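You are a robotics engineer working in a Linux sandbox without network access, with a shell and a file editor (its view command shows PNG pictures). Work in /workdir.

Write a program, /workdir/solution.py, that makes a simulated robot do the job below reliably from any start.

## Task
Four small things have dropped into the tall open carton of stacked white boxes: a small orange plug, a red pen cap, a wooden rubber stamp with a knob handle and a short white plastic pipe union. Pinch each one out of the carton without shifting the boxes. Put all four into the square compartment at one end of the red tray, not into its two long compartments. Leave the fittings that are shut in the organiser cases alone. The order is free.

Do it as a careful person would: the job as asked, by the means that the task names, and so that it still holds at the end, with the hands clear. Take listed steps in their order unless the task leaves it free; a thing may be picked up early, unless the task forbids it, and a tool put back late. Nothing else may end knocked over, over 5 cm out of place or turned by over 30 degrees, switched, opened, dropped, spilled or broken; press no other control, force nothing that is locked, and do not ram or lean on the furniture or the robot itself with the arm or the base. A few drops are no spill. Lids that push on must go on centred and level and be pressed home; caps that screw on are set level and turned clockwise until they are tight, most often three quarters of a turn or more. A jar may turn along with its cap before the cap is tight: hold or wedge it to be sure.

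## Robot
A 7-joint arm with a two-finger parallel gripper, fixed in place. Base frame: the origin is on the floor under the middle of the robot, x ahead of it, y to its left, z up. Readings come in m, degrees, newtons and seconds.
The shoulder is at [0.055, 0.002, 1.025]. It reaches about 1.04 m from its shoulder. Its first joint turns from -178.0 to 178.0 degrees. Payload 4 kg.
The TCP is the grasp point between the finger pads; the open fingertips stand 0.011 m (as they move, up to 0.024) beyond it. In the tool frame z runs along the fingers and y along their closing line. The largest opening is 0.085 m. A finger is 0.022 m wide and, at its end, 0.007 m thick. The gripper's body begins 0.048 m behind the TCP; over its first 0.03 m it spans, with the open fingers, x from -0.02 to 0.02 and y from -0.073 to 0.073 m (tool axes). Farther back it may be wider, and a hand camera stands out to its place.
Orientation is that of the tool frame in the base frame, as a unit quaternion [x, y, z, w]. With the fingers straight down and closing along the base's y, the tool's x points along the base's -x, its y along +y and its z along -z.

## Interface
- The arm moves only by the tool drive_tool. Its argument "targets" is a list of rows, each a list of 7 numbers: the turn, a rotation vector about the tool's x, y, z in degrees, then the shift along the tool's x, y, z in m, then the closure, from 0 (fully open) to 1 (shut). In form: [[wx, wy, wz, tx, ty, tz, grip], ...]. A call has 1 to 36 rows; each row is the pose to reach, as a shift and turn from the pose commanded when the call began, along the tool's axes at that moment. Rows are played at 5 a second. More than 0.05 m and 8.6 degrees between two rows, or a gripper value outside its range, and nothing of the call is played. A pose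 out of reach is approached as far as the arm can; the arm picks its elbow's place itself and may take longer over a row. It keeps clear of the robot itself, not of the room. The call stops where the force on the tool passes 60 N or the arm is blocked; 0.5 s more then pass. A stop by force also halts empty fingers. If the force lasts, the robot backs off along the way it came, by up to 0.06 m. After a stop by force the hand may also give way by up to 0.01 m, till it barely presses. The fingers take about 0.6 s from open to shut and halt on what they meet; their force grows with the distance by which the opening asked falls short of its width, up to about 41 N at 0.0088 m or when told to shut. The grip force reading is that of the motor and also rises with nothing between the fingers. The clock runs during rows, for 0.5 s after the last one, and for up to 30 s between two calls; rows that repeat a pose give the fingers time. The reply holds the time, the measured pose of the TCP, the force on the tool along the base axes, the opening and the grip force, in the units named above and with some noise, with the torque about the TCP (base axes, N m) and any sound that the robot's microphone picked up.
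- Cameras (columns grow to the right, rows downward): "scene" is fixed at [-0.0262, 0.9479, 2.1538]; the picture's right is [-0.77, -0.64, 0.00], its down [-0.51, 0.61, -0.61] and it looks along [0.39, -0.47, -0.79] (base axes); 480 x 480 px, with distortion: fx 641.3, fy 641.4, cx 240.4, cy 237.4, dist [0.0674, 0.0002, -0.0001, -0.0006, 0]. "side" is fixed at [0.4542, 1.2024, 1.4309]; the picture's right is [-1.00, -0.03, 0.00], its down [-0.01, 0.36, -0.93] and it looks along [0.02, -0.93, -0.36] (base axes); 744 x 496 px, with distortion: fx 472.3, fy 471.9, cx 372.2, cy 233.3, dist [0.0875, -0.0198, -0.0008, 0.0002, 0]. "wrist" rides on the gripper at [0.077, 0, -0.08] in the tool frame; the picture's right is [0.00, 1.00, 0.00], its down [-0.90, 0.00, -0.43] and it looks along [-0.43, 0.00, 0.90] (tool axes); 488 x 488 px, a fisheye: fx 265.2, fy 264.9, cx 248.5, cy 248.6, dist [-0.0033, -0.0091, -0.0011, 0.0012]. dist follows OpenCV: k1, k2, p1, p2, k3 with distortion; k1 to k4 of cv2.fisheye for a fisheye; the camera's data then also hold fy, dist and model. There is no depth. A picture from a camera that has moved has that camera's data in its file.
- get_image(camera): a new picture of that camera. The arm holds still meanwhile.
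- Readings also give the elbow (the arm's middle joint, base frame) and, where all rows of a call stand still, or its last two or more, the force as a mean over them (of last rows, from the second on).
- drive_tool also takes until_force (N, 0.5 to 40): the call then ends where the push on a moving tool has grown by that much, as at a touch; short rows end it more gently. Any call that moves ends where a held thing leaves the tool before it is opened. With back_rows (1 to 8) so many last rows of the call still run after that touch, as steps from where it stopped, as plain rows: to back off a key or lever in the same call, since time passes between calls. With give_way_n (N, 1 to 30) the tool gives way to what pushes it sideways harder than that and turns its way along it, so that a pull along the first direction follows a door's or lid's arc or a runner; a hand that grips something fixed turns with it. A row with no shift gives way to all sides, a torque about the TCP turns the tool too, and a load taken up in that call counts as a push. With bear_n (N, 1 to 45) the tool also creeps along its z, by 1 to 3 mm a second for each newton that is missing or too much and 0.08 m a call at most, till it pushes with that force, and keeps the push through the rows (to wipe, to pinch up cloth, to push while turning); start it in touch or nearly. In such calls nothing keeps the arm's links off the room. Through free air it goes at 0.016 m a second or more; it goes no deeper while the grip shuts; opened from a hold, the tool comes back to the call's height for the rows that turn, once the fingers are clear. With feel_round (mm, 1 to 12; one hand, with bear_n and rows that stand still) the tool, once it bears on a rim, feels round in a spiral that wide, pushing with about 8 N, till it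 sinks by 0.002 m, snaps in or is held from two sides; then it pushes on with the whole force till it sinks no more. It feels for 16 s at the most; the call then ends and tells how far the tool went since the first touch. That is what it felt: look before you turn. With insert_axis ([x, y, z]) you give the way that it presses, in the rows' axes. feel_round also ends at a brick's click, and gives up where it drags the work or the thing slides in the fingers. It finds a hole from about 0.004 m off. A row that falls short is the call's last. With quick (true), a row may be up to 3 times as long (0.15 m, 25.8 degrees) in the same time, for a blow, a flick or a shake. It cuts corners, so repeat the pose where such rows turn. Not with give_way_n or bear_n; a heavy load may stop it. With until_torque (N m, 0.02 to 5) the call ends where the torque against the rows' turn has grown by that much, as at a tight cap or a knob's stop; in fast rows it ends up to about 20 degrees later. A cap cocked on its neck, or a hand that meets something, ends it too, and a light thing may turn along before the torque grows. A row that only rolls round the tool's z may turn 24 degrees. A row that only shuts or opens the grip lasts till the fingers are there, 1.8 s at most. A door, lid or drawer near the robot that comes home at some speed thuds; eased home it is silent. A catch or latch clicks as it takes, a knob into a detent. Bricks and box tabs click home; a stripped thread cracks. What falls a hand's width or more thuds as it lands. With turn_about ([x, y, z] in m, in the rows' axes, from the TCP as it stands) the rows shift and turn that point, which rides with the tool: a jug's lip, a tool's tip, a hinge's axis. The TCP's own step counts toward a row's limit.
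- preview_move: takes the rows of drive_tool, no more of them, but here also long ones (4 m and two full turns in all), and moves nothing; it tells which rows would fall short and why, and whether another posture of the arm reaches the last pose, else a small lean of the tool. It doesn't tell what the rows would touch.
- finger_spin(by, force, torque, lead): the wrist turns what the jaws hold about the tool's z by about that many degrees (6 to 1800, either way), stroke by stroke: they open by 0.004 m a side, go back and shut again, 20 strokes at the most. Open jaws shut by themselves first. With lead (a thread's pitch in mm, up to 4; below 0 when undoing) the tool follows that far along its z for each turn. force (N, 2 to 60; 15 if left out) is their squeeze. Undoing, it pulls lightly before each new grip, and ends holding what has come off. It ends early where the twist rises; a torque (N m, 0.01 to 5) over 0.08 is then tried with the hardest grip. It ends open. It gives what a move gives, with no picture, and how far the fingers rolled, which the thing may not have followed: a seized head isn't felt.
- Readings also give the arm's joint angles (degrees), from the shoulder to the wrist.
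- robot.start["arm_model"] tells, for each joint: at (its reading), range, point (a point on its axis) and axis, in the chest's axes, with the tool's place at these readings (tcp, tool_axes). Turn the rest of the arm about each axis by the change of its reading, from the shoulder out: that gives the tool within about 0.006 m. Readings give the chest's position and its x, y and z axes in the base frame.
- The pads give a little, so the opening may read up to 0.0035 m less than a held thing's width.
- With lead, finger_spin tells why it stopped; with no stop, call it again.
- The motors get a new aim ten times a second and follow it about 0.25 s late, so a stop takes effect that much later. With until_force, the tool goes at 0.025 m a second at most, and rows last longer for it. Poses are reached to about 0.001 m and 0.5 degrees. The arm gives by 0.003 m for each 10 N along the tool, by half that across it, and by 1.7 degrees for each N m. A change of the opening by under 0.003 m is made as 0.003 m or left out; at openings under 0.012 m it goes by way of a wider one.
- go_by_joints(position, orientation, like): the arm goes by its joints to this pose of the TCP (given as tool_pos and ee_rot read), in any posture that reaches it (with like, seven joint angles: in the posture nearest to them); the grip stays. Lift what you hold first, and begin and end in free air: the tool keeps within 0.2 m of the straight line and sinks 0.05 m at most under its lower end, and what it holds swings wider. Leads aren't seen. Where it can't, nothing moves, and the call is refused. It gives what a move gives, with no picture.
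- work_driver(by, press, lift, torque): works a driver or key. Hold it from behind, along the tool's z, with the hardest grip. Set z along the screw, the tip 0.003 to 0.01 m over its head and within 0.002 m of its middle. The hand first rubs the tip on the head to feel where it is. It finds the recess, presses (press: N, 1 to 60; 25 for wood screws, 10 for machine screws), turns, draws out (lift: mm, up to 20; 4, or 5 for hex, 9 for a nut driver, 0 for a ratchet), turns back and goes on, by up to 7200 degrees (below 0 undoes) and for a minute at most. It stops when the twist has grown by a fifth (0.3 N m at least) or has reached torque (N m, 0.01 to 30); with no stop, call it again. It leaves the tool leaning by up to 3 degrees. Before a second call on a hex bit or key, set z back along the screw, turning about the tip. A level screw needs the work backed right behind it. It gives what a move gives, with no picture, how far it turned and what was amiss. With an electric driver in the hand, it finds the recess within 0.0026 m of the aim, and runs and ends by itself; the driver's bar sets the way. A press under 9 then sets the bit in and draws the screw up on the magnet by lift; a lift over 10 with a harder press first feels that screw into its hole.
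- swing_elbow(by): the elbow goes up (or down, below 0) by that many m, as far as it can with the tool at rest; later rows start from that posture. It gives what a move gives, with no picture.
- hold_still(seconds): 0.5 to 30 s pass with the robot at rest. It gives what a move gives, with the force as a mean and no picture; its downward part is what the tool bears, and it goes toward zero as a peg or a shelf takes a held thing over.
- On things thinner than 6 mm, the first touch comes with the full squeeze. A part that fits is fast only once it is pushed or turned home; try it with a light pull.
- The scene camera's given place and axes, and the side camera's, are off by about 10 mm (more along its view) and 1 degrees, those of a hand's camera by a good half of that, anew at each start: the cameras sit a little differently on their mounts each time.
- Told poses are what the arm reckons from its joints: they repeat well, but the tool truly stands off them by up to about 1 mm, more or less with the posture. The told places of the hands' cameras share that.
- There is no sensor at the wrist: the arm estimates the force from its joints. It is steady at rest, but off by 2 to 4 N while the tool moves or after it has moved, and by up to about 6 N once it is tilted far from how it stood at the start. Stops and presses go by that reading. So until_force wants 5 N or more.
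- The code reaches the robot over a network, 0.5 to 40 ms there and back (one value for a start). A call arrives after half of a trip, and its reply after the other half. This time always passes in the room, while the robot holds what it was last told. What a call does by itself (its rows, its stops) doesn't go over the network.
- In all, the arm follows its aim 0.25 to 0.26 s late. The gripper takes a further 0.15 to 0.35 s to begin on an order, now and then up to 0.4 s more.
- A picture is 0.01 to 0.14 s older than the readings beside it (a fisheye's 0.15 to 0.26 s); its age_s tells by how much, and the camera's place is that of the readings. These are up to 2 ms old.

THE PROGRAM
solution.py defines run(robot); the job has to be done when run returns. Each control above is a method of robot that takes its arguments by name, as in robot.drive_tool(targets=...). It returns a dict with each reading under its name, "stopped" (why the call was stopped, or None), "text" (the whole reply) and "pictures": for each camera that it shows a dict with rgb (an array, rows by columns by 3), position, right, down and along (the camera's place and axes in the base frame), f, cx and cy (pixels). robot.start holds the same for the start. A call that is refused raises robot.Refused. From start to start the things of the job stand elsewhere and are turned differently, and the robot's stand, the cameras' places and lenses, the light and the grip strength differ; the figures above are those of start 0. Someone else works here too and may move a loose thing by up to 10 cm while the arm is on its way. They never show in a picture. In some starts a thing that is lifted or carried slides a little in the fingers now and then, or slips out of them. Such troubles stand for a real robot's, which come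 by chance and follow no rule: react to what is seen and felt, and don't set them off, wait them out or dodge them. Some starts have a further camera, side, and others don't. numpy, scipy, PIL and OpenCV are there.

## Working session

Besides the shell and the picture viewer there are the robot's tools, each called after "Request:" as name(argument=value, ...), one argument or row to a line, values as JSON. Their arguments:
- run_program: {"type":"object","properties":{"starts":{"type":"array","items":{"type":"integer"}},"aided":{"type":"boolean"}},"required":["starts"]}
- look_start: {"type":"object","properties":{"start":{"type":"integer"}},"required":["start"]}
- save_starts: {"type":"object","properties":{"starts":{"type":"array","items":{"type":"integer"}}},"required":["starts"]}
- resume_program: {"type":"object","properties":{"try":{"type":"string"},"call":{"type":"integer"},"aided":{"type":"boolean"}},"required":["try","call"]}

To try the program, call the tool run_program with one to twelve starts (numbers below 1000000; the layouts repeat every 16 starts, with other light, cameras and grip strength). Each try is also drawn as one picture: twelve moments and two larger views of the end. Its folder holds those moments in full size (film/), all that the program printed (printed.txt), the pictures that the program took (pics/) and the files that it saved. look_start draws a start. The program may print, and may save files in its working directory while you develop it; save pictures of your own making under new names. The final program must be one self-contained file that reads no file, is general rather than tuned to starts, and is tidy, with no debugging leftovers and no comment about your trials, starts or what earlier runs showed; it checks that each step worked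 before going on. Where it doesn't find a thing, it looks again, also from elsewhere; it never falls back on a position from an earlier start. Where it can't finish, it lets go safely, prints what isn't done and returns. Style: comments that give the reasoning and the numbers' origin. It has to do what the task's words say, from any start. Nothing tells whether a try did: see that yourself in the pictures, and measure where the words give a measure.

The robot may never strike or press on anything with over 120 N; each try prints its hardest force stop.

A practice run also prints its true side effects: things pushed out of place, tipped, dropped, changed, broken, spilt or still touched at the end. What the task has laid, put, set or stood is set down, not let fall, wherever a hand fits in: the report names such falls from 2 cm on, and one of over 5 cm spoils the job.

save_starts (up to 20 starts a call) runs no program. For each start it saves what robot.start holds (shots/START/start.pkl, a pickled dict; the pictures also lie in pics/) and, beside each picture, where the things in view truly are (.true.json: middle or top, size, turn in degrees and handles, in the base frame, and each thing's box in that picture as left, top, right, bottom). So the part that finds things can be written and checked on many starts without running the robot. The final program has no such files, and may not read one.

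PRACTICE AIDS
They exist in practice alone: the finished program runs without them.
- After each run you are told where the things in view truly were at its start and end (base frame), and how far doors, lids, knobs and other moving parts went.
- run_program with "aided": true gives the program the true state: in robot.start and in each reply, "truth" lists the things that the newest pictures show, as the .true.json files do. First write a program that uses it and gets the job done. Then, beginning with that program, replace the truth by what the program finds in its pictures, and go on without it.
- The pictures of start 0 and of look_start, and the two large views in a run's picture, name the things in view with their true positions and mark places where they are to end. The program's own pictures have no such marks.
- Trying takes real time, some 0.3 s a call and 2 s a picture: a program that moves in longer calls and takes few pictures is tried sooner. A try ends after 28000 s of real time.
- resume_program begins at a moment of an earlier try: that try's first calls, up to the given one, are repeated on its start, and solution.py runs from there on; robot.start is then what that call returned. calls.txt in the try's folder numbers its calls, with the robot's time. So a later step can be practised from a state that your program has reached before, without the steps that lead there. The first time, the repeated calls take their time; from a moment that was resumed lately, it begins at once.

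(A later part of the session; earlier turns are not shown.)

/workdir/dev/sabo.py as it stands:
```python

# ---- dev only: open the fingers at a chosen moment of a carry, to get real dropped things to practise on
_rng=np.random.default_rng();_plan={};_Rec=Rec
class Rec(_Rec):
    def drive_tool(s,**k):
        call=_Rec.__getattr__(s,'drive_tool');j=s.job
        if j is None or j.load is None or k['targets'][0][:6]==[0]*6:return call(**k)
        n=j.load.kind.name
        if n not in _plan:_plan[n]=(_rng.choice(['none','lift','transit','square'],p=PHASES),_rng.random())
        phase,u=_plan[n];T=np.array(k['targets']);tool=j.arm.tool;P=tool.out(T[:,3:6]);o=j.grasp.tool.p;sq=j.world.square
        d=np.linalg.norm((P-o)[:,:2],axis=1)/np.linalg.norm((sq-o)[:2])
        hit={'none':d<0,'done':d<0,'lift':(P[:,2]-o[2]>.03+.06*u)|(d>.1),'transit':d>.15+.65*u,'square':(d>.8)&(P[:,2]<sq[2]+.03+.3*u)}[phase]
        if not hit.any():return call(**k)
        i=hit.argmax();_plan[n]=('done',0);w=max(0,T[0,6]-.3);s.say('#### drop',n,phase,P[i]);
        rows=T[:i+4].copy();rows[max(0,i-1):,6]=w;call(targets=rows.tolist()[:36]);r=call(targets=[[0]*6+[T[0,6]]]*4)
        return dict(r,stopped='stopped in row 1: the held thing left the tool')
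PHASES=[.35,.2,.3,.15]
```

```bash
cd /workdir; wc -l src/*.py; cat dev/build.sh; cat src/1_base.py src/2_arm.py
```

```text
   181 src/1_base.py
   214 src/2_arm.py
   193 src/3_world.py
   387 src/4_plan.py
   301 src/5_see.py
   326 src/6_find.py
   441 src/7_job.py
  2043 total
#!/bin/sh
cd /workdir; cat src/[1-9]*.py > solution.py; [ "$1" = final ] || cat dev/tail.py >> solution.py; [ "$1" = sabo ] && cat dev/sabo.py >> solution.py
python -m py_compile solution.py && wc -l solution.py
"""Pinch four small things out of the tall carton and set them down in the tray's square compartment.

The hand's camera surveys the bench and is calibrated from that survey. Models of the carton, its boxes, the tray
and the four things are fitted to the pictures. Each grasp, path and set-down is then chosen by the room it leaves
between a model of the hand and those models, and is checked by a new picture or by the fingers' readings.

Lengths are in m and angles in radians. The sizes of the things were measured from calibrated pictures of them;
where the things stand is always found anew.
"""
import itertools
from contextlib import suppress
from dataclasses import dataclass, replace
from functools import cached_property, lru_cache

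import cv2
import numpy as np
from scipy import fft, ndimage
from scipy.optimize import least_squares
from scipy.sparse import coo_matrix
from scipy.sparse.csgraph import connected_components
from scipy.spatial import ConvexHull, cKDTree
from scipy.spatial.transform import Rotation

UP = np.array([0.0, 0.0, 1.0])
DEG = np.pi / 180


class Trouble(Exception):
    """A step didn't work; the caller looks again and tries anew, or gives up."""


class NoWay(Trouble):
    """The arm can't get to a pose."""


# ---------------------------------------------------------------------------------------------------- geometry

def unit(v):
    return v / (np.linalg.norm(v, axis=-1, keepdims=True) + 1e-12)


def turn(rotvec):
    rotvec = np.array(rotvec, float)
    return Rotation.from_rotvec(rotvec.reshape(-1, 3)).as_matrix().reshape(rotvec.shape[:-1] + (3, 3))


def yawed(angle):
    return turn(np.multiply.outer(angle, UP))


def bearing(angle):
    return np.stack([np.cos(angle), np.sin(angle)], -1)


def wrap(angle):
    return (angle + np.pi) % (2 * np.pi) - np.pi


def grid(*axes):
    return np.stack(np.meshgrid(*axes, indexing="ij"), -1).reshape(-1, len(axes))


@dataclass(frozen=True, eq=False)
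class Frame:
    """A place p and axes R (columns), or a whole array of them."""
    p: np.ndarray
    R: np.ndarray

    def __matmul__(self, inner):
        return Frame(self.p + np.einsum("...ij,...j->...i", self.R, inner.p), self.R @ inner.R)

    def __getitem__(self, index):
        return Frame(self.p[index], self.R[index])

    def __len__(self):
        return len(self.p)

    @property
    def inverse(self):
        back = np.swapaxes(self.R, -1, -2)
        return Frame(-np.einsum("...ij,...j->...i", back, self.p), back)

    def out(self, points):
        """Own coordinates (n, 3) to outer ones (..., n, 3)."""
        return np.asarray(points) @ np.swapaxes(self.R, -1, -2) + self.p[..., None, :]

    def into(self, points):
        return (np.asarray(points) - self.p) @ self.R


def stacked(frames):
    """One flat array of frames from single frames or arrays of them."""
    return Frame(np.vstack([f.p.reshape(-1, 3) for f in frames]), np.vstack([f.R.reshape(-1, 3, 3) for f in frames]))


def level_frame(p, yaw=0.0):
    return Frame(np.array(p, float), yawed(yaw))


def heading_of(frame):
    return np.arctan2(frame.R[1, 0], frame.R[0, 0])


def box_points(low, high, step):
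    points = grid(*[np.linspace(a, b, max(2, round((b - a) / step) + 1)) for a, b in zip(low, high)])
    return points[(np.isclose(points, low) | np.isclose(points, high)).any(1)]


def tube_points(radius, z0, z1, step):
    angle, z = grid(np.linspace(0, 2 * np.pi, int(2 * np.pi * radius / step) + 1, endpoint=False),
                    np.linspace(z0, z1, int(abs(z1 - z0) / step) + 2)).T
    return np.c_[radius * np.cos(angle), radius * np.sin(angle), z]


@dataclass(frozen=True, eq=False)
class Solid:
    """A box, or a cylinder along its z, by its middle and half sizes."""
    frame: Frame
    half: np.ndarray
    round: bool = False

    def distance(self, points):
        q = np.abs((points - self.frame.p.astype(points.dtype)) @ self.frame.R.astype(points.dtype))
        hx, hy, hz = self.half.astype(points.dtype)
        if self.round:
            gaps = [np.hypot(q[..., 0], q[..., 1]) - hx, q[..., 2] - hz]
        else:
            gaps = [q[..., 0] - hx, q[..., 1] - hy, q[..., 2] - hz]
        return np.sqrt(sum(np.maximum(g, 0) ** 2 for g in gaps)) + np.minimum(np.maximum.reduce(gaps), 0)

    def hides(self, eye, points):
        """Whether the solid lies between an eye and each point."""
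        origin, ray = self.frame.into(eye), (points - eye) @ self.frame.R + 1e-12
        ends = (np.array([-self.half, self.half])[:, None] - origin) / ray
        enter, leave = ends.min(0).max(1), ends.max(0).min(1)
        if self.round:
            square = (ray[:, :2] ** 2).sum(1)
            nearest = -(ray[:, :2] @ origin[:2]) / square
            chord = np.sqrt(np.maximum(nearest ** 2 - (origin[:2] @ origin[:2] - self.half[0] ** 2) / square, 0))
            enter, leave = np.maximum(enter, nearest - chord), np.minimum(leave, nearest + chord)
        return np.maximum(enter, 0) < np.minimum(leave, 1)

    def shrunk(self, by):
        return replace(self, half=np.maximum(self.half - by, 1e-4))

    def within(self, outer):
        return replace(self, frame=outer @ self.frame)


def block(low, high, round=False):
    low, high = np.array(low, float), np.array(high, float)
    return Solid(level_frame((low + high) / 2), (high - low) / 2, round)


def distance_to(solids, points, far):
    """Distance of each point (..., 3) to the nearest solid; nothing beyond far matters."""
    flat = points.reshape(-1, 3).astype(np.float32)
    nearest = np.full(len(flat), far, np.float32)
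    x, y, z = flat.T.copy()
    for solid in solids:
        extent = np.abs(solid.frame.R) @ solid.half + far
        low, high = solid.frame.p - extent, solid.frame.p + extent
        near = np.flatnonzero((z < high[2]) & (x > low[0]) & (x < high[0]) & (y > low[1]) & (y < high[1]))
        if len(near):
            nearest[near] = np.minimum(nearest[near], solid.distance(flat[near]))
    return nearest.reshape(points.shape[:-1])


def hidden(solids, eye, points):
    result = np.zeros(len(points), bool)
    for solid in solids:
        result |= solid.hides(eye, points)
    return result


def clearance(solids, frames, points, far):
    """Least distance to the solids of a body (its surface points) in each of the frames."""
    batch = max(1, 200000 // len(points))
    return np.concatenate([distance_to(solids, frames[i:i + batch].out(points), far).min(-1)
                           for i in range(0, len(frames), batch)] or [np.zeros(0)])


# ----------------------------------------------------------------------------------------------- hand and arm

FULL_OPENING = 0.085
CAMERA_ON_TOOL = np.array([0.077, 0.0, -0.08])


def finger_knee(opening):
    """(y, z) of the joint that carries a finger. It rides on a 57.5 mm link, so the tips advance as they shut."""
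    out = 0.037 - (FULL_OPENING - opening) / 2
    return np.array([0.0132 + out, -0.0775 + np.sqrt(0.0575 ** 2 - out ** 2)])


def tip_depth(opening):
    """How far the fingertips stand beyond the TCP: 11 mm open, 24 mm shut."""
    return finger_knee(opening)[1] + 0.0445


def hand_parts(opening):
    """Surface points of the fingers' and the palm's convex parts, closer together than a finger is thick."""
    hinge, motor, knee = np.array([0.0132, -0.0775]), np.array([0.0306, -0.0835]), finger_knee(opening)
    swing = np.arctan2(0.037, 0.044) - np.arctan2(*(knee - hinge))
    crank = motor + 0.0317 * bearing(swing - 0.119)
    heel, tip, face = knee + [0.018, -0.0065], tip_depth(opening), opening / 2
    finger = [box_points([-0.011, face, tip - 0.0375], [0.011, face + 0.0075, tip], 0.0055),
              box_points([-0.0075, face + 0.013, tip - 0.0375], [0.0075, face + 0.0135, tip - 0.005], 0.0065)]
    for a, b, half_width in ((hinge, knee, 0.0195), (knee, heel, 0.0135), (heel, crank, 0.0135), (crank, motor, 0.01)):
        along = unit(b - a)
        link = box_points([-half_width, -0.006, -0.004], [half_width, 0.006, np.linalg.norm(b - a) + 0.004], 0.0085)
        finger.append(np.c_[link[:, 0], a + link[:, 1:2] * [along[1], -along[0]] + link[:, 2:] * along])
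    palm = box_points([-0.03, -0.02, -0.075], [0.03, 0.02, -0.064], 0.01)
    return finger + [part * [1, -1, 1] for part in finger] + [palm]


@lru_cache(maxsize=None)
def hand_points(opening):
    """Surface points of the whole hand and wrist in the tool frame."""
    return np.vstack(hand_parts(opening) + [
        box_points([-0.032, -0.0425, -0.1], [0.032, 0.0425, -0.075], 0.014),    # housing
        box_points([-0.059, -0.018, -0.116], [-0.035, 0.018, -0.076], 0.008),   # black box opposite the camera
        box_points([0.064, -0.015, -0.11], [0.099, 0.015, -0.077], 0.011),      # camera
        box_points([0.04, -0.047, -0.17], [0.076, 0.047, -0.142], 0.015),       # white module behind it
        tube_points(0.038, -0.1, -0.142, 0.014), tube_points(0.047, -0.142, -0.35, 0.02)])


def swung(lean):
    """The least turn that takes the fingers from straight down to a lean (a level vector, as long as the angle)."""
    return turn(np.stack([lean[..., 1], -lean[..., 0], np.zeros(lean.shape[:-1])], -1))


def hand_axes(lean, twist):
    """Tool axes for a lean; twist is the bearing of the camera's side of the hand."""
    return swung(np.asarray(lean, float)) @ yawed(twist) @ np.diag([1.0, -1.0, -1.0])


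class Arm:
    """Moves the robot and knows what it can reach."""

    def __init__(self, robot):
        self.robot, self.state, self.closure = robot, robot.start, 0.0
        self.model, self.first_tool = robot.start["arm_model"], self.tool
        self.joints = joints = np.array(self.model["point"]) + robot.start["chest position"]
        self.shoulder = np.array([*joints[0, :2], joints[1, 2]])
        self.upper_arm, self.forearm, self.wrist_to_tcp = np.linalg.norm(
            [joints[3] - joints[1], joints[5] - joints[3], self.tool.p - joints[5]], axis=1)

    @property
    def tool(self):
        return Frame(np.array(self.state["tool_pos"], float), Rotation.from_quat(self.state["ee_rot"]).as_matrix())

    @property
    def opening(self):
        return self.state["gripper_width"]

    @property
    def halt(self):
        """What stopped the last move, if anything did."""
        return self.state.get("stopped") or ""

    def azimuth(self, p):
        return np.arctan2(p[..., 1] - self.shoulder[1], p[..., 0] - self.shoulder[0])

    def polar(self, azimuth, radius, z, lean, twist=0.0):
        """A tool pose on a bearing from the shoulder, leaning outward with the camera on top, and clear of the mast."""
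        tool = Frame(np.array([*(self.shoulder[:2] + radius * bearing(azimuth)), z]),
                     hand_axes(lean * bearing(azimuth), azimuth + twist))
        return replace(tool, p=tool.p + [max(0, 0.02 - self.off_mast(self.posture(tool)[2])), 0, 0])

    def off_mast(self, wrist):
        """The head on the robot's mast hangs over its left shoulder; a raised wrist has to stay 0.1 m ahead of that."""
        x, y, z = np.moveaxis(wrist - self.shoulder, -1, 0)
        return np.maximum.reduce([x - 0.1, -y, y - 0.35, 0.45 - z])

    def posture(self, tools):
        """Joint angles, elbow and wrist for these tool poses with the elbow straight up."""
        wrist = tools.p - self.wrist_to_tcp * tools.R[..., 2]
        line, azimuth = wrist - self.shoulder, self.azimuth(wrist)
        a, b, c = self.upper_arm, self.forearm, np.linalg.norm(line, axis=-1)
        rise = np.arcsin(line[..., 2] / c) + np.arccos(np.clip((a * a + c * c - b * b) / (2 * a * c), -1, 1))
        bend = np.arccos(np.clip((c * c - a * a - b * b) / (2 * a * b), -1, 1))
        elbow = self.shoulder + a * np.concatenate(
            [np.cos(rise)[..., None] * bearing(azimuth), np.sin(rise)[..., None]], -1)
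        fore, fingers = unit(wrist - elbow), tools.R[..., 2]
        elbow_axis, wrist_axis = yawed(azimuth)[..., 1], unit(np.cross(fore, fingers))

        def about(axis, first, second):
            return np.arctan2((np.cross(first, second) * axis).sum(-1), (first * second).sum(-1))

        angles = [azimuth, np.pi / 2 - rise, 0 * rise, bend, -about(fore, elbow_axis, wrist_axis),
                  about(wrist_axis, fore, fingers), -about(fingers, wrist_axis, -tools.R[..., 1])]
        return np.stack(angles, -1), elbow, wrist

    def reaches(self, tools, spare=0.0):
        """True where every joint keeps well off its stops, and the elbow and wrist off their stretched postures."""
        angles, _, wrist = self.posture(tools)
        bend, roll, pitch, twist = np.moveaxis(angles[..., 3:] / DEG, -1, 0)
        return ((bend > 16 + spare) & (bend < 138 - spare) & (np.abs(roll) < 100) & (pitch > 14)
                & (pitch < 112 - spare) & (np.abs(twist) < 150 - spare) & (self.off_mast(wrist) > 0))

    def lean_and_twist(self, tool):
        """The inverse of hand_axes, with the twist counted so that going there doesn't wind up the last joint."""
        fingers, azimuth = tool.R[:, 2], self.azimuth(tool.p)
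        lean = np.arccos(np.clip(-fingers[2], -1, 1)) * unit(fingers[:2])
        side = swung(lean).T @ tool.R[:, 0]
        return lean, azimuth + wrap(np.arctan2(side[1], side[0]) - azimuth)

    def leaned(self, p, lean, twist):
        """Tool poses at the points p (n, 3), each leaning outward by as little more as the arm needs; and which work."""
        more = np.arange(0, 50, 0.5)[:, None] * DEG * bearing(self.azimuth(p))[:, None]
        axes = hand_axes(np.reshape(lean, (-1, 1, 2)) + more, np.reshape(twist, (-1, 1)))
        good = self.reaches(Frame(p[:, None], axes))
        return Frame(p, axes[np.arange(len(p)), good.argmax(1)]), good.any(1)

    def within_reach(self, p, lean, twist):
        tools, good = self.leaned(p, lean, twist)
        return tools if good.all() else None

    def follow(self, tools, settle=3, **guard):
        """Play tool poses as rows; False if the arm is stopped or falls short.

        Three repeats let it come to rest before a picture, which is 0.25 s old.
        """
        order = list(range(len(tools))) + [len(tools) - 1] * settle
        for first in range(0, len(order), 36):
            poses = tools[order[first:first + 36]]
            rows = self.tool.inverse @ poses
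            turns = Rotation.from_matrix(rows.R).as_rotvec(degrees=True)
            self.state = self.robot.drive_tool(
                targets=np.c_[turns, rows.p, np.full(len(rows), self.closure)].tolist(), **guard)
            if not self.is_at(poses[-1]):
                return False
        return True

    def is_at(self, goal):
        """Poses are reached to 1 mm and 0.5 degrees, and a touch adds up to 3 mm."""
        miss = self.tool.inverse @ goal
        return not self.halt and np.linalg.norm(miss.p) < 0.004 and Rotation.from_matrix(miss.R).magnitude() < 2.5 * DEG

    def travel(self, poses, **how):
        """Follow closely spaced poses, leaving out as many as rows of 30 mm and 7.5 degrees allow."""
        kept, last = [], self.tool
        for index in range(len(poses) - 1):
            step = last.inverse @ poses[index + 1]
            if np.linalg.norm(step.p) > 0.03 or Rotation.from_matrix(step.R).magnitude() > 7.5 * DEG:
                kept.append(index)
                last = poses[index]
        return self.follow(poses[kept + [len(poses) - 1]], **how)

    def glide(self, goal, step=0.03, **how):
        """Go straight to a pose, by step and at most 6 degrees a row."""
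        now = self.tool
        change = Rotation.from_matrix(now.R.T @ goal.R).as_rotvec()
        rows = int(max(np.linalg.norm(goal.p - now.p) / step, np.linalg.norm(change) / (6 * DEG))) + 1
        share = np.arange(1, rows + 1)[:, None] / rows
        return self.follow(Frame(now.p + share * (goal.p - now.p), now.R @ turn(share * change)), **how)

    def set_fingers(self, opening):
        """Five still rows cover the gripper's delay (0.75 s at worst) and its travel."""
        self.closure = float(np.clip(1 - opening / FULL_OPENING, 0, 1))
        self.state = self.robot.drive_tool(targets=[[0, 0, 0, 0, 0, 0, self.closure]] * 5)

    def rest(self, seconds):
        self.state = self.robot.hold_still(seconds=seconds)

    def way_by_joints(self, goal):
        """The tool's poses if all joints turn evenly till it is at a goal with the elbow up."""
        angles = np.linspace(self.state["joint angles"], self.posture(goal)[0] / DEG, 24) - self.model["at"]
        moved = level_frame([0, 0, 0])
        for angle, point, axis in zip(angles.T * DEG, self.joints, self.model["axis"]):
            axes = turn(np.outer(angle, axis))
            moved = moved @ Frame(point - axes @ point, axes)
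        return moved @ self.first_tool

    def go_by_joints(self, goal):
        """Go to a pose in free air and come to rest there with the elbow up."""
        self.state = self.robot.go_by_joints(
            position=goal.p.tolist(), orientation=Rotation.from_matrix(goal.R).as_quat().tolist(),
            like=(self.posture(goal)[0] / DEG).tolist())
        if not self.is_at(goal):
            return False
        self.rest(0.5)
        return True

    def may_drift(self, goal):
        """Rows let the first joint run off toward its stop when the upper arm stands near upright, or has begun to."""
        now, then = self.posture(stacked([self.tool, goal]))[0] / DEG
        return min(now[1], then[1]) < 12 or abs(self.state["joint angles"][0] - now[0]) > 45

    def raise_elbow(self):
        """The elbow drifts sideways as the arm works, but reach and clearance are reckoned with it up."""
        sag = self.posture(self.tool)[1][2] - self.state["elbow"][2]
        if sag > 0.012:
            self.state = self.robot.swing_elbow(by=float(sag))
```

```bash
cd /workdir; cat src/3_world.py src/4_plan.py
```

```text
# ------------------------------------------------------------------------------------------------- the things

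@dataclass(frozen=True)
class Hold:
    """A way to take a thing between the pads."""
    z: float                # of the middle of the pinch, in the thing's frame
    width: float
    cost: float = 0.0       # of a hold that is less sure
    along: int = None       # the thing's axis along which the pads shut, or None for any line across its z
    x: float = 0.0


@dataclass(frozen=True, eq=False)
class Kind:
    """A thing turned about its z, with its foot at z = 0."""
    name: str
    profile: tuple          # (radius, z) from the foot up
    bore: float             # radius of the hole in its top, or 0
    base: tuple             # half length, half width and height of a block under it, or ()
    slack: float            # by how much the pads may turn it; the longer it is, the more room that takes
    holds: tuple

    @property
    def height(self):
        return self.profile[-1][1]

    def middle(self, frame):
        return frame.p + frame.R[:, 2] * self.height / 2

    def shift(self, first, second):
        """How far its ends, or a corner of its base, lie apart in two frames. A half turn changes nothing."""
        ends = np.array([[0, 0, 0], [0, 0, self.height], self.base or (0, 0, 0)])
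        same = [ends, ends * [-1, -1, 1]] + [[0, 0, self.height] - ends] * (self is UNION)
        return min(np.linalg.norm(first.out(ends) - second.out(other), axis=1).max() for other in same)

    @cached_property
    def solids(self):
        parts = [block([-max(r0, r1)] * 2 + [z0], [max(r0, r1)] * 2 + [z1], round=True)
                 for (r0, z0), (r1, z1) in zip(self.profile, self.profile[1:]) if z1 > z0]
        if self.base:
            parts.append(block([-self.base[0], -self.base[1], 0], self.base))
        return parts

    @cached_property
    def points(self):
        radii, heights = np.array(self.profile).T
        levels = [(np.interp(z, heights, radii), z) for z in np.arange(heights[0] + 0.004, heights[-1], 0.008)]
        foot = [(r, heights[0]) for r in np.arange(0.002, radii[0] - 0.003, 0.007)]
        parts = [tube_points(r, z, z, 0.006)[::2] for r, z in foot + levels + list(self.profile)]
        if self.base:
            parts.append(box_points([-self.base[0], -self.base[1], 0], self.base, 0.0075))
        return np.vstack(parts)

    @cached_property
    def rests(self):
        """The frames in which it can rest with its middle over the origin of a level floor, upright first."""
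        def on_its_side(low_radius, roll):
            # It rolls on its widest part near the foot and on the part near the top that touches next.
            z0 = self.base[2] if self.base else max(z for r, z in self.profile if r == low_radius)
            dip = min(np.arctan2(low_radius - r, z - z0) for r, z in self.profile if z > z0)
            lies_flat = z0 > self.height / 2
            return turn([0, np.pi / 2 + (0 if lies_flat else dip), 0]) @ yawed(roll)

        if self.base:
            axes = [np.eye(3), on_its_side(self.base[1], np.pi / 2), on_its_side(self.base[0], 0)]
        else:
            axes = [np.eye(3), on_its_side(max(r for r, z in self.profile), 0)]
            if self.profile[0][0] != self.profile[-1][0]:
                axes.append(turn([0, np.pi, 0]))
        return [Frame(np.array([*(-R[:2, 2] * self.height / 2), -(self.points @ R[2]).min()]), R) for R in axes]


def resting(kind, frame):
    """The nearest frame in which a thing that is let go lies flat, on the floor that it touches now."""
    ups = [rest.R[2] * [sx, sy, 1] for rest in kind.rests for sx, sy in ((1, 1), (-1, -1))]
    if not kind.base:
        ups = [np.append(np.hypot(*up[:2]) * unit(frame.R[2, :2]), up[2]) for up in ups]
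    axes = Rotation.align_vectors([UP], [frame.R @ max(ups, key=lambda up: up @ frame.R[2])])[0].as_matrix() @ frame.R
    low = frame.out(kind.points)[:, 2].min() - (kind.points @ axes[2]).min()
    return Frame(np.append((kind.middle(frame) - axes[:, 2] * kind.height / 2)[:2], low), axes)


# The first hold of each is the one for a thing that stands free; the others serve when it lies or is hemmed in.
PLUG = Kind("orange plug", ((0.0155, 0), (0.0155, 0.002), (0.0114, 0.002), (0.0106, 0.02)), 0.0086, (), 46 * DEG,
            (Hold(0.0165, 0.023), Hold(0.002, 0.031, 0.3), Hold(0.01, 0.02, 0.1, along=2)))
CAP = Kind("red pen cap", ((0.0086, 0), (0.0086, 0.0395), (0.0068, 0.042)), 0, (), 46 * DEG,
           (Hold(0.032, 0.018), Hold(0.021, 0.018, 0.1), Hold(0.01, 0.018, 0.2), Hold(0.021, 0.042, 0.5, along=2)))
STAMP = Kind("rubber stamp", ((0.008, 0.0205), (0.008, 0.046), (0.014, 0.0585), (0.014, 0.069), (0.0115, 0.074),
                              (0.0062, 0.078)), 0, (0.0305, 0.0145, 0.0205), 25 * DEG,
             (Hold(0.064, 0.028), Hold(0.01, 0.061, 0.3, along=0), Hold(0.039, 0.078, 0.5, along=2),
              *[Hold(0.01, 0.029, 0.3, along=1, x=x) for x in (-0.02, 0.02)],
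              *[Hold(0.01, 0.0205, 0.5, along=2, x=x) for x in (-0.028, 0.028)]))
UNION = Kind("pipe union", ((0.0191, 0), (0.0191, 0.0295), (0.0222, 0.0295), (0.0222, 0.0505), (0.0191, 0.0505),
                            (0.0191, 0.08)), 0.0143, (), 25 * DEG,
             (*[Hold(0.04 + side * z, 0.038, cost) for side in (1, -1) for z, cost in ((0.029, 0), (0.036, 0.35))],
              Hold(0.04, 0.0444, 0.2), Hold(0.04, 0.08, 0.5, along=2)))
# Low things go first: for them the hand must dip deepest into the compartment, so it has to be emptiest.
KINDS = (PLUG, CAP, STAMP, UNION)

# The tray's frame lies in the middle of its rim, with x toward the square compartment.
TRAY_HALF = (0.1815, 0.0705)
TRAY_HEIGHT, TRAY_FLOOR, DIVIDER_TOP, DIVIDER_X, DIVIDER_END = 0.0875, -0.0835, -0.0165, 0.062, 0.03
SQUARE_LOW, SQUARE_HIGH = np.array([0.066, -0.066]), np.array([0.177, 0.066])

# The carton's frame lies in the middle of its rim, with y along it. Its flaps hang down outside.
CARTON_HALF, CARTON_HEIGHT, FLAP_LENGTH = (0.136, 0.216), 0.308, 0.145


def walls(half, depth, thickness):
    """The four walls under a rectangular rim."""
    (x, y), t = half, thickness / 2
    return ([block([s * x - t, -y - t, -depth], [s * x + t, y + t, 0]) for s in (-1, 1)]
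            + [block([-x - t, s * y - t, -depth], [x + t, s * y + t, 0]) for s in (-1, 1)])


TRAY_WALLS = walls(TRAY_HALF, TRAY_HEIGHT, 0.008) + [
    block([DIVIDER_X - 0.003, -TRAY_HALF[1], TRAY_FLOOR], [DIVIDER_X + 0.003, DIVIDER_END + 0.002, DIVIDER_TOP]),
    block([-TRAY_HALF[0], -0.003, TRAY_FLOOR], [DIVIDER_X, 0.003, DIVIDER_TOP])]


def flap_hinge(side):
    """Frame on the middle of one of the carton's four sides: x points out, y along the hinge. Also half its length."""
    axes = yawed(side * np.pi / 2)
    return Frame(axes[:, 0] * CARTON_HALF[side % 2], axes), CARTON_HALF[1 - side % 2]


def flap(side, angle):
    """A flap that stands off the wall by angle, filled in down to the wall so that no finger goes behind it."""
    hinge, half = flap_hinge(side)
    return [block([-0.004, -half, -FLAP_LENGTH], [0.005, half, 0]).within(hinge @ Frame(np.zeros(3), turn([0, -a, 0])))
            for a in (angle, angle / 2)]


class World:
    """What is known of the bench."""

    def __init__(self):
        self.tray = None        # Frame
        self.carton = None      # Frame
        self.flaps = []         # angle of each flap off its wall
        self.fill = None        # height of the packed boxes' top layer in the carton
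        self.boxes = []         # Solids: the boxes stacked on that layer
        self.clutter = []       # Solids: whatever else stands on and behind the bench
        self.things = {}        # Kind: Frame

    @property
    def bench(self):
        return self.tray.p[2] - TRAY_HEIGHT

    @property
    def square(self):
        """The middle of the square compartment, half way down."""
        return self.tray.out([[*(SQUARE_LOW + SQUARE_HIGH) / 2, TRAY_FLOOR / 2]])[0]

    def floors(self):
        """The level surfaces on which things stand."""
        x, y = CARTON_HALF
        return [block([-2, -2, 0], [2, 2, self.bench]),
                block([-x, -y, -CARTON_HEIGHT], [x, y, self.fill - self.carton.p[2]]).within(self.carton),
                block([-TRAY_HALF[0], -TRAY_HALF[1], -TRAY_HEIGHT], [*TRAY_HALF, TRAY_FLOOR]).within(self.tray)]

    def fixtures(self):
        carton = walls(CARTON_HALF, CARTON_HEIGHT, 0.008) + [s for i, a in enumerate(self.flaps) for s in flap(i, a)]
        return ([s.within(self.carton) for s in carton] + [s.within(self.tray) for s in TRAY_WALLS]
                + self.boxes + self.clutter)

    def thing_solids(self, but=None):
        return [solid.within(frame) for kind, frame in self.things.items() if kind is not but for solid in kind.solids]

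    def obstacles(self, but=None):
        """Everything that stands up from the floors, save one thing."""
        return self.fixtures() + self.thing_solids(but)

    def spots(self, middle, reach):
        """Points 4 mm apart on the open parts of the floors and the boxes' tops, within reach of a middle."""
        places = grid(*[np.arange(-reach, reach, 0.004)] * 2)
        places = middle[:2] + places[np.linalg.norm(places, axis=1) < reach]
        spots = []
        for floor in self.floors() + self.boxes:
            points = np.c_[places, np.full(len(places), floor.frame.p[2] + floor.half[2])]
            spots.append(points[floor.distance(points) < 1e-4])
        spots = np.vstack(spots)
        return spots[distance_to(self.floors() + self.fixtures(), spots + 0.008 * UP, 0.01) > 0.004]

    def in_square(self, kind):
        """Whether a thing lies down in the square compartment; 4 mm allow for the error of the fits."""
        if kind not in self.things:
            return False
        points = self.tray.into(self.things[kind].out(kind.points))
        return bool((points[:, :2] > SQUARE_LOW - 0.004).all() and (points[:, :2] < SQUARE_HIGH + 0.006).all()
                    and points[:, 2].min() < TRAY_FLOOR + 0.04)


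# --------------------------------------------------------------------------------------------------- planning

ENOUGH = 0.009          # clearance beyond this gains nothing: pose and model errors add up to some 3 mm
FLOOR_GAP = 0.0025      # of the fingertips over a floor
PLAYS = (0.016, 0.01)   # by which the fingers open wider than a thing: less fits tighter spots, but needs a better aim
RELEASE_PLAY = 0.009    # by which they open to let it go
OVER_FLOOR = (0, 0.024, 0.04)   # the floor; just over the plug and the stamp's base; the most that may be left to fall
FAIR = -4               # the merit of a grasp and a set-down that each leave some 3 mm


@dataclass(frozen=True, eq=False)
class Load:
    """A thing in the fingers."""
    kind: Kind
    held: Frame             # its frame in the tool's
    width: float
    up: np.ndarray          # what was up where it rested, in its own axes

    @property
    def release(self):
        return min(round(self.width + RELEASE_PLAY, 3), FULL_OPENING)

    @property
    def likeness(self):
        """Loads that agree in this allow the same set-downs."""
        axis = self.held.R[:, 0 if self.kind.base else 2]
        return self.width, *np.round(np.r_[self.held.R @ self.up * (20 if self.up[2] > 0.9 else 6), np.abs(axis) * 3,
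                                           np.abs(self.kind.middle(self.held)) * 60])

    @cached_property
    def body(self):
        return self.held.out(self.kind.points)

    @cached_property
    def fingers(self):
        """The part of the hand that can get below the tray's rim."""
        hand = hand_points(self.release)
        return hand[hand[:, 2] > -0.118]

    @cached_property
    def rests(self):
        """The frames in which it may be let go over the origin of a floor, with the fingers above that floor."""
        kind, up, askew = self.kind, self.up, np.tan(15 * DEG)
        ups = [UP, -UP] if kind in (PLUG, UNION) else [UP]
        if up[2] < 0.9:
            # What doesn't stand may land 15 degrees askew and settle, which gives the hand more ways in.
            ups += [up + askew * side * self.held.R[axis] for axis, side in ((0, 0), (0, 1), (0, -1), (1, 1), (1, -1))]
        elif kind is PLUG:
            # So may the plug, which tips over only at 60 degrees.
            ups.append(UP - askew * np.append(unit(self.held.R[2, :2]), 0))
        axes = [Rotation.align_vectors([UP], [u])[0].as_matrix() for u in ups if (self.held.R @ unit(u))[2] < -0.55]
        frames = [Frame(np.array([*(-R[:2, 2] * kind.height / 2), -(kind.points @ R[2]).min()]), R) for R in axes]
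        return [frame for frame in frames if (frame @ self.held.inverse).out(self.fingers)[:, 2].min() > 0.001]


@dataclass(frozen=True, eq=False)
class Move:
    """A tool pose at a thing, with its clearance and its merit."""
    tool: Frame
    room: float
    merit: float


@dataclass(frozen=True, eq=False)
class Grasp(Move):
    load: Load
    span: float             # of the thing between the pads, before they turn it into line
    opening: float
    away: np.ndarray = None     # the step from here to where the hand is clear of the thing and what is round it


def tightness(room):
    """The cost of a clearance: 1 at 4 mm, and e times as much for each 3 mm less."""
    return np.exp((0.004 - room) / 0.003)


def best_first(bounds, exact, most):
    """Yield (index, value) by falling exact(index), which is worked out only where its bound asks for it."""
    known = {}
    for index in np.argsort(-bounds)[:most]:
        while known and max(known.values()) >= bounds[index]:
            top = max(known, key=known.get)
            yield top, known.pop(top)
        value = exact(index)
        if value > -np.inf:
            known[index] = value
    yield from sorted(known.items(), key=lambda item: -item[1])


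class Planner:
    def __init__(self, arm, world):
        self.arm, self.world = arm, world

    def leg(self, start, goal, step=0.012):
        """Poses along a straight line, leaning outward where the reach asks for it; None if that doesn't do."""
        (lean0, twist0), (lean1, twist1) = self.arm.lean_and_twist(start), self.arm.lean_and_twist(goal)
        swing = np.linalg.norm(lean1 - lean0) + abs(twist1 - twist0)
        share = np.linspace(0, 1, int(max(np.linalg.norm(goal.p - start.p) / step, swing / (3 * DEG))) + 2)[1:, None]
        poses = self.arm.within_reach(start.p + share * (goal.p - start.p), lean0 + share * (lean1 - lean0),
                                      twist0 + share[:, 0] * (twist1 - twist0))
        if poses is None:
            return None
        axes = np.concatenate([start.R[None], poses.R])
        jumps = Rotation.from_matrix(np.swapaxes(axes[:-1], 1, 2) @ axes[1:]).magnitude()
        return poses if jumps.max() < 7 * DEG else None

    def room_along(self, poses, points, solids, far):
        """Clearance of the hand, what it holds, and the forearm (a 50 mm tube, with 15 mm for the elbow's drift)."""
< truncated lines 303-352 >
... the picture's middle.
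        lean = 0.7 * unit(toward) * np.arctan2(np.hypot(x, y), height + 0.1 - target[2])[:, None] + 18 * DEG * bearing(twist)
        tools, good = arm.leaned(p, lean, twist)
        eyes = tools.out([CAMERA_ON_TOOL])[:, 0]
        sight = np.einsum("nji,nj->ni", tools.R, unit(target - eyes))
        backward, sideways = np.arctan2(-sight[:, 0], sight[:, 2]), np.arcsin(sight[:, 1])
        good &= (backward > -8 * DEG) & (backward < 36 * DEG) & (np.abs(sideways) < 30 * DEG) & (np.hypot(x, y) <= spread)
        good &= np.linalg.norm((arm.posture(tools)[2] - arm.shoulder)[:, :2], axis=1) > 0.1
        good &= ~hidden([solid.shrunk(0.002) for solid in world.fixtures() if solid.distance(target) > 0], target, eyes)
        # Of the room little is known, so the hand stays over the ground between the robot, the carton and the tray.
        corners = grid([-1, 1], [-1, 1], [0])
        ground = ConvexHull(np.vstack([world.carton.out(corners * [*CARTON_HALF, 0])[:, :2],
                                       world.tray.out(corners * [*np.add(TRAY_HALF, 0.1), 0])[:, :2],
                                       arm.shoulder[:2] + 0.3 * bearing(np.arange(12) * 30 * DEG)])).equations
        good &= (tools.out(points[::20])[..., :2] @ ground[:, :2].T + ground[:, 2]).max((1, 2)) < 0
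        good[good] = clearance(world.obstacles(), tools[good], points, 0.03) > 0.025
        if not good.any():
            return []
        tools, traits = tools[good], np.c_[unit(eyes - target), 0.15 * roll][good]
        chosen = [np.linalg.norm(traits[:, :2], axis=1).argmin()]
        while len(chosen) < min(count, len(tools)):
            chosen.append(cKDTree(traits[chosen]).query(traits)[0].argmax())
        order = [arm.tool]
        while chosen:
            order.append(tools[chosen.pop(np.linalg.norm(tools.p[chosen] - order[-1].p, axis=1).argmin())])
        return order[1:]

    def way_out(self, tool, step):
        """The straight way from a pose at a thing; None if the arm can't follow it."""
        return self.leg(tool, Frame(tool.p + step, tool.R), step=0.008)

    def lift(self, tool, points, away):
        """The way out for the hand and its load, slanted a little if that draws them off what stands beside them."""
        solids, ways = self.world.obstacles(), []
        for slant in [np.zeros(2)] + [r * bearing(a) for r in (0.1, 0.25) for a in np.arange(8) * np.pi / 4]:
            way = self.way_out(tool, away + away[2] * np.append(slant, 0))
            if way is not None:
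                ways.append((tightness(clearance(solids, way, points, ENOUGH)).mean() + 0.2 * np.hypot(*slant), way))
        if not ways:
            raise NoWay("the arm can't lift from here")
        return min(ways, key=lambda item: item[0])[1]

    def pinches(self, kind, hold, loose):
        """The tool poses within reach that take a thing by one hold, its frames in them, and their costs.

        As a rule the pads shut square to the faces that they meet. A loose pinch may be off the middle, and askew
        so that it turns the thing into line.
        """
        thing = self.world.things[kind]
        axis, spot = thing.R[:, 2], thing.out([[hold.x, 0, hold.z]])[0]
        lean, heading, twist, aside = grid(
            np.r_[0.5, 7, 13:53:6 if loose else 3] * DEG, self.arm.azimuth(spot) + np.arange(36) * 10 * DEG,
            np.arange(0, 360, 12 if loose else 180) * DEG, [0, -0.006, 0.006] if loose else [0]).T
        fingers = swung(lean[:, None] * bearing(heading)) @ -UP
        line = np.cross(fingers, UP if abs(axis[2]) > 0.98 else axis) if hold.along is None else thing.R[:, hold.along]
        across = unit(np.cross(line, fingers))
        axes = np.stack([across, np.cross(fingers, across), fingers], -1) @ yawed(twist)
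        closing = axes[..., 1]
        square = unit(closing - np.outer(closing @ axis, axis) if hold.along is None else np.outer(closing @ line, line))
        skew = np.arccos(np.clip((closing * square).sum(1), -1, 1))
        # The spot lies 11 mm inside the tips, which is half a pad's width, or as little as 3 mm to spare the floor.
        offset = aside[:, None] * axes[..., 0] - (tip_depth(hold.width) - 0.011) * fingers
        floor = thing.out(kind.points)[:, 2].min() + (0.0025 if kind is PLUG and axis[2] > 0.9 else 0)
        tips = grid([-0.011, 0.011], np.array([-1, 1]) * (hold.width / 2 + 0.014), [tip_depth(hold.width - 0.003)])
        raised = np.maximum(floor + FLOOR_GAP - Frame(spot + offset, axes).out(tips)[..., 2].min(1), 0)
        offset += raised[:, None] * UP
        tools, off_middle = Frame(spot + offset, axes), np.abs((offset * axes[..., 0]).sum(1))
        usable = (self.arm.reaches(tools, spare=3) & (skew < (kind.slack if loose else 12 * DEG))
                  & (np.abs(closing[:, 2]) < 0.5) & (raised * -fingers[:, 2] < 0.008) & (off_middle < 0.007))
        squared = Frame(spot, turn(unit(np.cross(closing, square)) * skew[:, None])) @ Frame(offset, axes)
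        # No wider part of the thing may come between the pads.
        pad = box_points([-0.011, hold.width / 2 + 0.001, -0.015], [0.011, hold.width / 2 + 0.002, tips[0, 2]], 0.0025)
        usable[usable] = clearance(kind.solids, thing.inverse @ squared[usable], np.vstack([pad, pad * [1, -1, 1]]), 0.002) > 0
        # Better a hand that stands straight, with its last joint near the middle and its camera on the upper side.
        costs = (hold.cost + 0.3 * lean + 0.05 * np.abs(self.arm.posture(tools)[0][:, 6]) + 0.5 * np.maximum(-axes[:, 2, 0], 0)
                 + 50 * (raised + off_middle) + 2 * skew)
        return tools[usable], squared[usable].inverse @ thing, costs[usable]

    def grasps(self, kind, loose=False):
        """The clear grasps of a thing, best first."""
        thing, solids, choices = self.world.things[kind], self.world.obstacles(but=kind), []
        own = [solid.within(thing) for solid in kind.solids]
        for hold in kind.holds:
            tools, held, costs = self.pinches(kind, hold, loose)
            x, y, z = np.abs(np.moveaxis((tools.inverse @ thing).out(kind.points) + [0, 0, 1], -1, 0))
            between = (x < 0.012) & (z < 1 + tip_depth(hold.width))
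            spans = np.maximum(np.ceil((y * between).max(1, initial=0) * 1000 - 0.5) / 500, hold.width)
            for span, play in itertools.product(np.unique(spans[spans < FULL_OPENING - 0.004]), PLAYS):
                opening, rough = min(span + play, FULL_OPENING), np.where(spans == span, ENOUGH, 0)
                for every in (41, 5):
                    rough[rough > 0.001] = clearance(solids, tools[rough > 0.001], hand_points(opening)[::every], ENOUGH)
                choices += [Grasp(tools[i], rough[i], -costs[i] - tightness((opening - span) / 2),
                                  Load(kind, held[i], hold.width, thing.R[2]), span, opening)
                            for i in np.flatnonzero(rough > 0.001)]

        def merit(index):
            """The hand comes straight down if it can, or else along its fingers, as under a flap."""
            grasp, hand = choices[index], hand_points(choices[index].opening)
            if clearance(solids + own, stacked([grasp.tool]), hand, ENOUGH)[0] < 0.0005:
                return -np.inf
            rise, back = self.clear_height(kind) - grasp.tool.p[2], grasp.tool.R[:, 2] / grasp.tool.R[2, 2]
            for away in (rise * UP, rise * back, rise * (2 * back - UP)):
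                way = self.way_out(grasp.tool, away)
                if way is not None and clearance(own, way, hand, ENOUGH).min() > 0.0005:
                    room = self.room_along(stacked([grasp.tool, way]), hand, solids, ENOUGH)
                    if room > max(0.001, grasp.room / 2):
                        choices[index] = replace(grasp, room=room, merit=grasp.merit - tightness(room), away=away)
                        return choices[index].merit
            return -np.inf

        bounds = np.array([grasp.merit - tightness(grasp.room) for grasp in choices])
        return (choices[index] for index, _ in best_first(bounds, merit, 400))

    def clear_height(self, kind):
        """Where the TCP has the fingertips clear of a thing and of the rim round it."""
        thing = self.world.things[kind]
        top = thing.out(kind.points)[:, 2].max()
        for rim, half in ((self.world.carton, CARTON_HALF), (self.world.tray, TRAY_HALF)):
            if (np.abs(rim.into(thing.p)[:2]) < np.array(half) + 0.03).all() and thing.p[2] > rim.p[2] - 0.1:
                top = max(top, rim.p[2])
        return top + 0.045

    def places(self, load, spacing, over=0.0):
        """The tool poses that put a load on (or over) the floor of the square compartment, and a rough clearance each."""
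        tray, kind = self.world.tray, load.kind
        x, y, yaw = grid(*[np.arange(low + 0.012, high - 0.011, spacing) for low, high in zip(SQUARE_LOW, SQUARE_HIGH)],
                         np.arange(0, 2 * np.pi, spacing * 2000 * DEG)).T
        on_floor, found = tray @ Frame(np.c_[x, y, np.full(len(x), TRAY_FLOOR + over)], yawed(yaw)), [self.arm.tool]
        for rest in load.rests:
            tools = on_floor @ rest @ load.held.inverse
            tools = tools[self.arm.reaches(tools, spare=3)]
            found.append(tools[clearance(self.tray_limits(kind), tools, load.body[::9], 0.002) > 0.001])
        tools = stacked(found)[1:]
        tools = tools[clearance(self.tray_solids(kind), tools, load.fingers[::23], 0.002) > 0.001]
        room = np.minimum(clearance(self.tray_limits(kind), tools, load.body[::3], ENOUGH),
                          clearance(self.tray_solids(kind), tools, load.fingers[::5], ENOUGH))
        return tools[room > 0.001], room[room > 0.001]

    def tray_solids(self, kind):
        return [solid for solid in self.world.obstacles(but=kind) if solid.distance(self.world.tray.p) < 0.45]

    def tray_limits(self, kind):
        """For a thing, the gap in the cross divider counts as a wall, so that none stands partly in a long compartment."""
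        return self.tray_solids(kind) + [
            block([0, -TRAY_HALF[1], TRAY_FLOOR], [SQUARE_LOW[0], TRAY_HALF[1], DIVIDER_TOP]).within(self.world.tray)]

    def reserve(self, loads):
        """Share out the compartment among loads that come in this order; returns the space that the later ones need.

        Each load in turn moves to its best place while the others stand, from a few different beginnings.
        """
        options = [self.places(load, 0.0075) for load in loads if len(loads) > 1]
        if not options or not all(len(tools) for tools, room in options):
            return np.zeros((0, 3))
        shapes = [np.vstack([load.body[::2], load.fingers[::3]]) for load in loads]

        @lru_cache(maxsize=None)
        def crowding(mover, other, pick):
            tools, fixed = options[mover][0], options[other][0][pick]
            first = loads[min(mover, other)]
            later = (fixed @ first.held).inverse @ tools if mover > other else (tools @ first.held).inverse @ fixed
            return tightness(clearance(first.kind.solids, later, shapes[max(mover, other)], 2 * ENOUGH))

        def cost(mover, picks, others):
            return tightness(options[mover][1]) + sum(crowding(mover, other, picks[other]) for other in others)

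        random, everyone, results = np.random.default_rng(0), range(len(loads)), []
        for _ in range(5 * len(loads)):
            picks = [random.integers(len(tools)) for tools, room in options]
            for mover in np.tile(random.permutation(len(loads)), 3):
                picks[mover] = cost(mover, picks, [i for i in everyone if i != mover]).argmin()
            results.append((sum(cost(i, picks, range(i))[picks[i]] for i in everyone), picks))
        picks = min(results)[1]
        return np.vstack([options[i][0][picks[i]].out(shapes[i]) for i in everyone[1:]])

    def set_down(self, load, reserved):
        """The best pose in which to let go of a load: on the floor if it can be, or else on top of what lies there."""
        for over in OVER_FLOOR:
            move = self.best_place(load, reserved, over)
            if move:
                return replace(move, merit=move.merit - 200 * over)
        raise Trouble(f"no room for the {load.kind.name}")

    def best_place(self, load, reserved, over):
        """The best of the places at one level, keeping clear of the reserved points as well; or None."""
        tools, rough = self.places(load, 0.005, over)
        solids, limits, hand = self.tray_solids(load.kind), self.tray_limits(load.kind), hand_points(load.release)
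        # A lying thing may roll, so standing straight is preferred; so is a last joint near its middle.
        things = tools @ load.held
        extra = 0.03 * np.abs(self.arm.posture(tools)[0][:, 6]) + 0.3 * (np.abs(things.R[:, 2, 2]) < 0.99)
        if len(reserved):
            extra += np.minimum(tightness(clearance(load.kind.solids, things.inverse, reserved, 2 * ENOUGH)), 4)
        rooms = {}

        def merit(index):
            rooms[index] = min(clearance(solids, tools[index:index + 1], hand, ENOUGH)[0],
                               clearance(limits, tools[index:index + 1], load.body, ENOUGH)[0])
            return -tightness(rooms[index]) - extra[index] if rooms[index] > 0 else -np.inf

        for index, value in itertools.islice(best_first(-tightness(rough) - extra, merit, 1000), 40):
            way = self.way_out(tools[index], (TRAY_HEIGHT + 0.02) * UP)
            if way is not None and self.room_along(way, np.vstack([hand, load.body]), solids, ENOUGH) > rooms[index] - 0.0015:
                return Move(tools[index], rooms[index], value)
        return None

    def pick(self, kind, later):
        """The best grasp that also lets the hand into the compartment, and the space to keep for the later kinds."""
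        coming = [grasp.load for other in later for grasp in itertools.islice(self.grasps(other), 1)]
        best, total, reserved = None, -np.inf, None
        for loose in (False, True):
            tried = set()
            for grasp in self.grasps(kind, loose):
                if len(tried) >= (10 if total > FAIR else 20) or total > grasp.merit - 0.6:
                    break
                if grasp.load.likeness in tried:
                    continue
                tried.add(grasp.load.likeness)
                reserved = self.reserve([grasp.load] + coming) if reserved is None else reserved
                try:
                    merit = grasp.merit + self.set_down(grasp.load, reserved).merit
                except Trouble:
                    continue
                if merit > total:
                    best, total = grasp, merit
            if total > FAIR:
                break
        if best is None:
            raise Trouble(f"no clear grasp for the {kind.name}" if reserved is None else f"no room for the {kind.name}")
        return best, reserved
```

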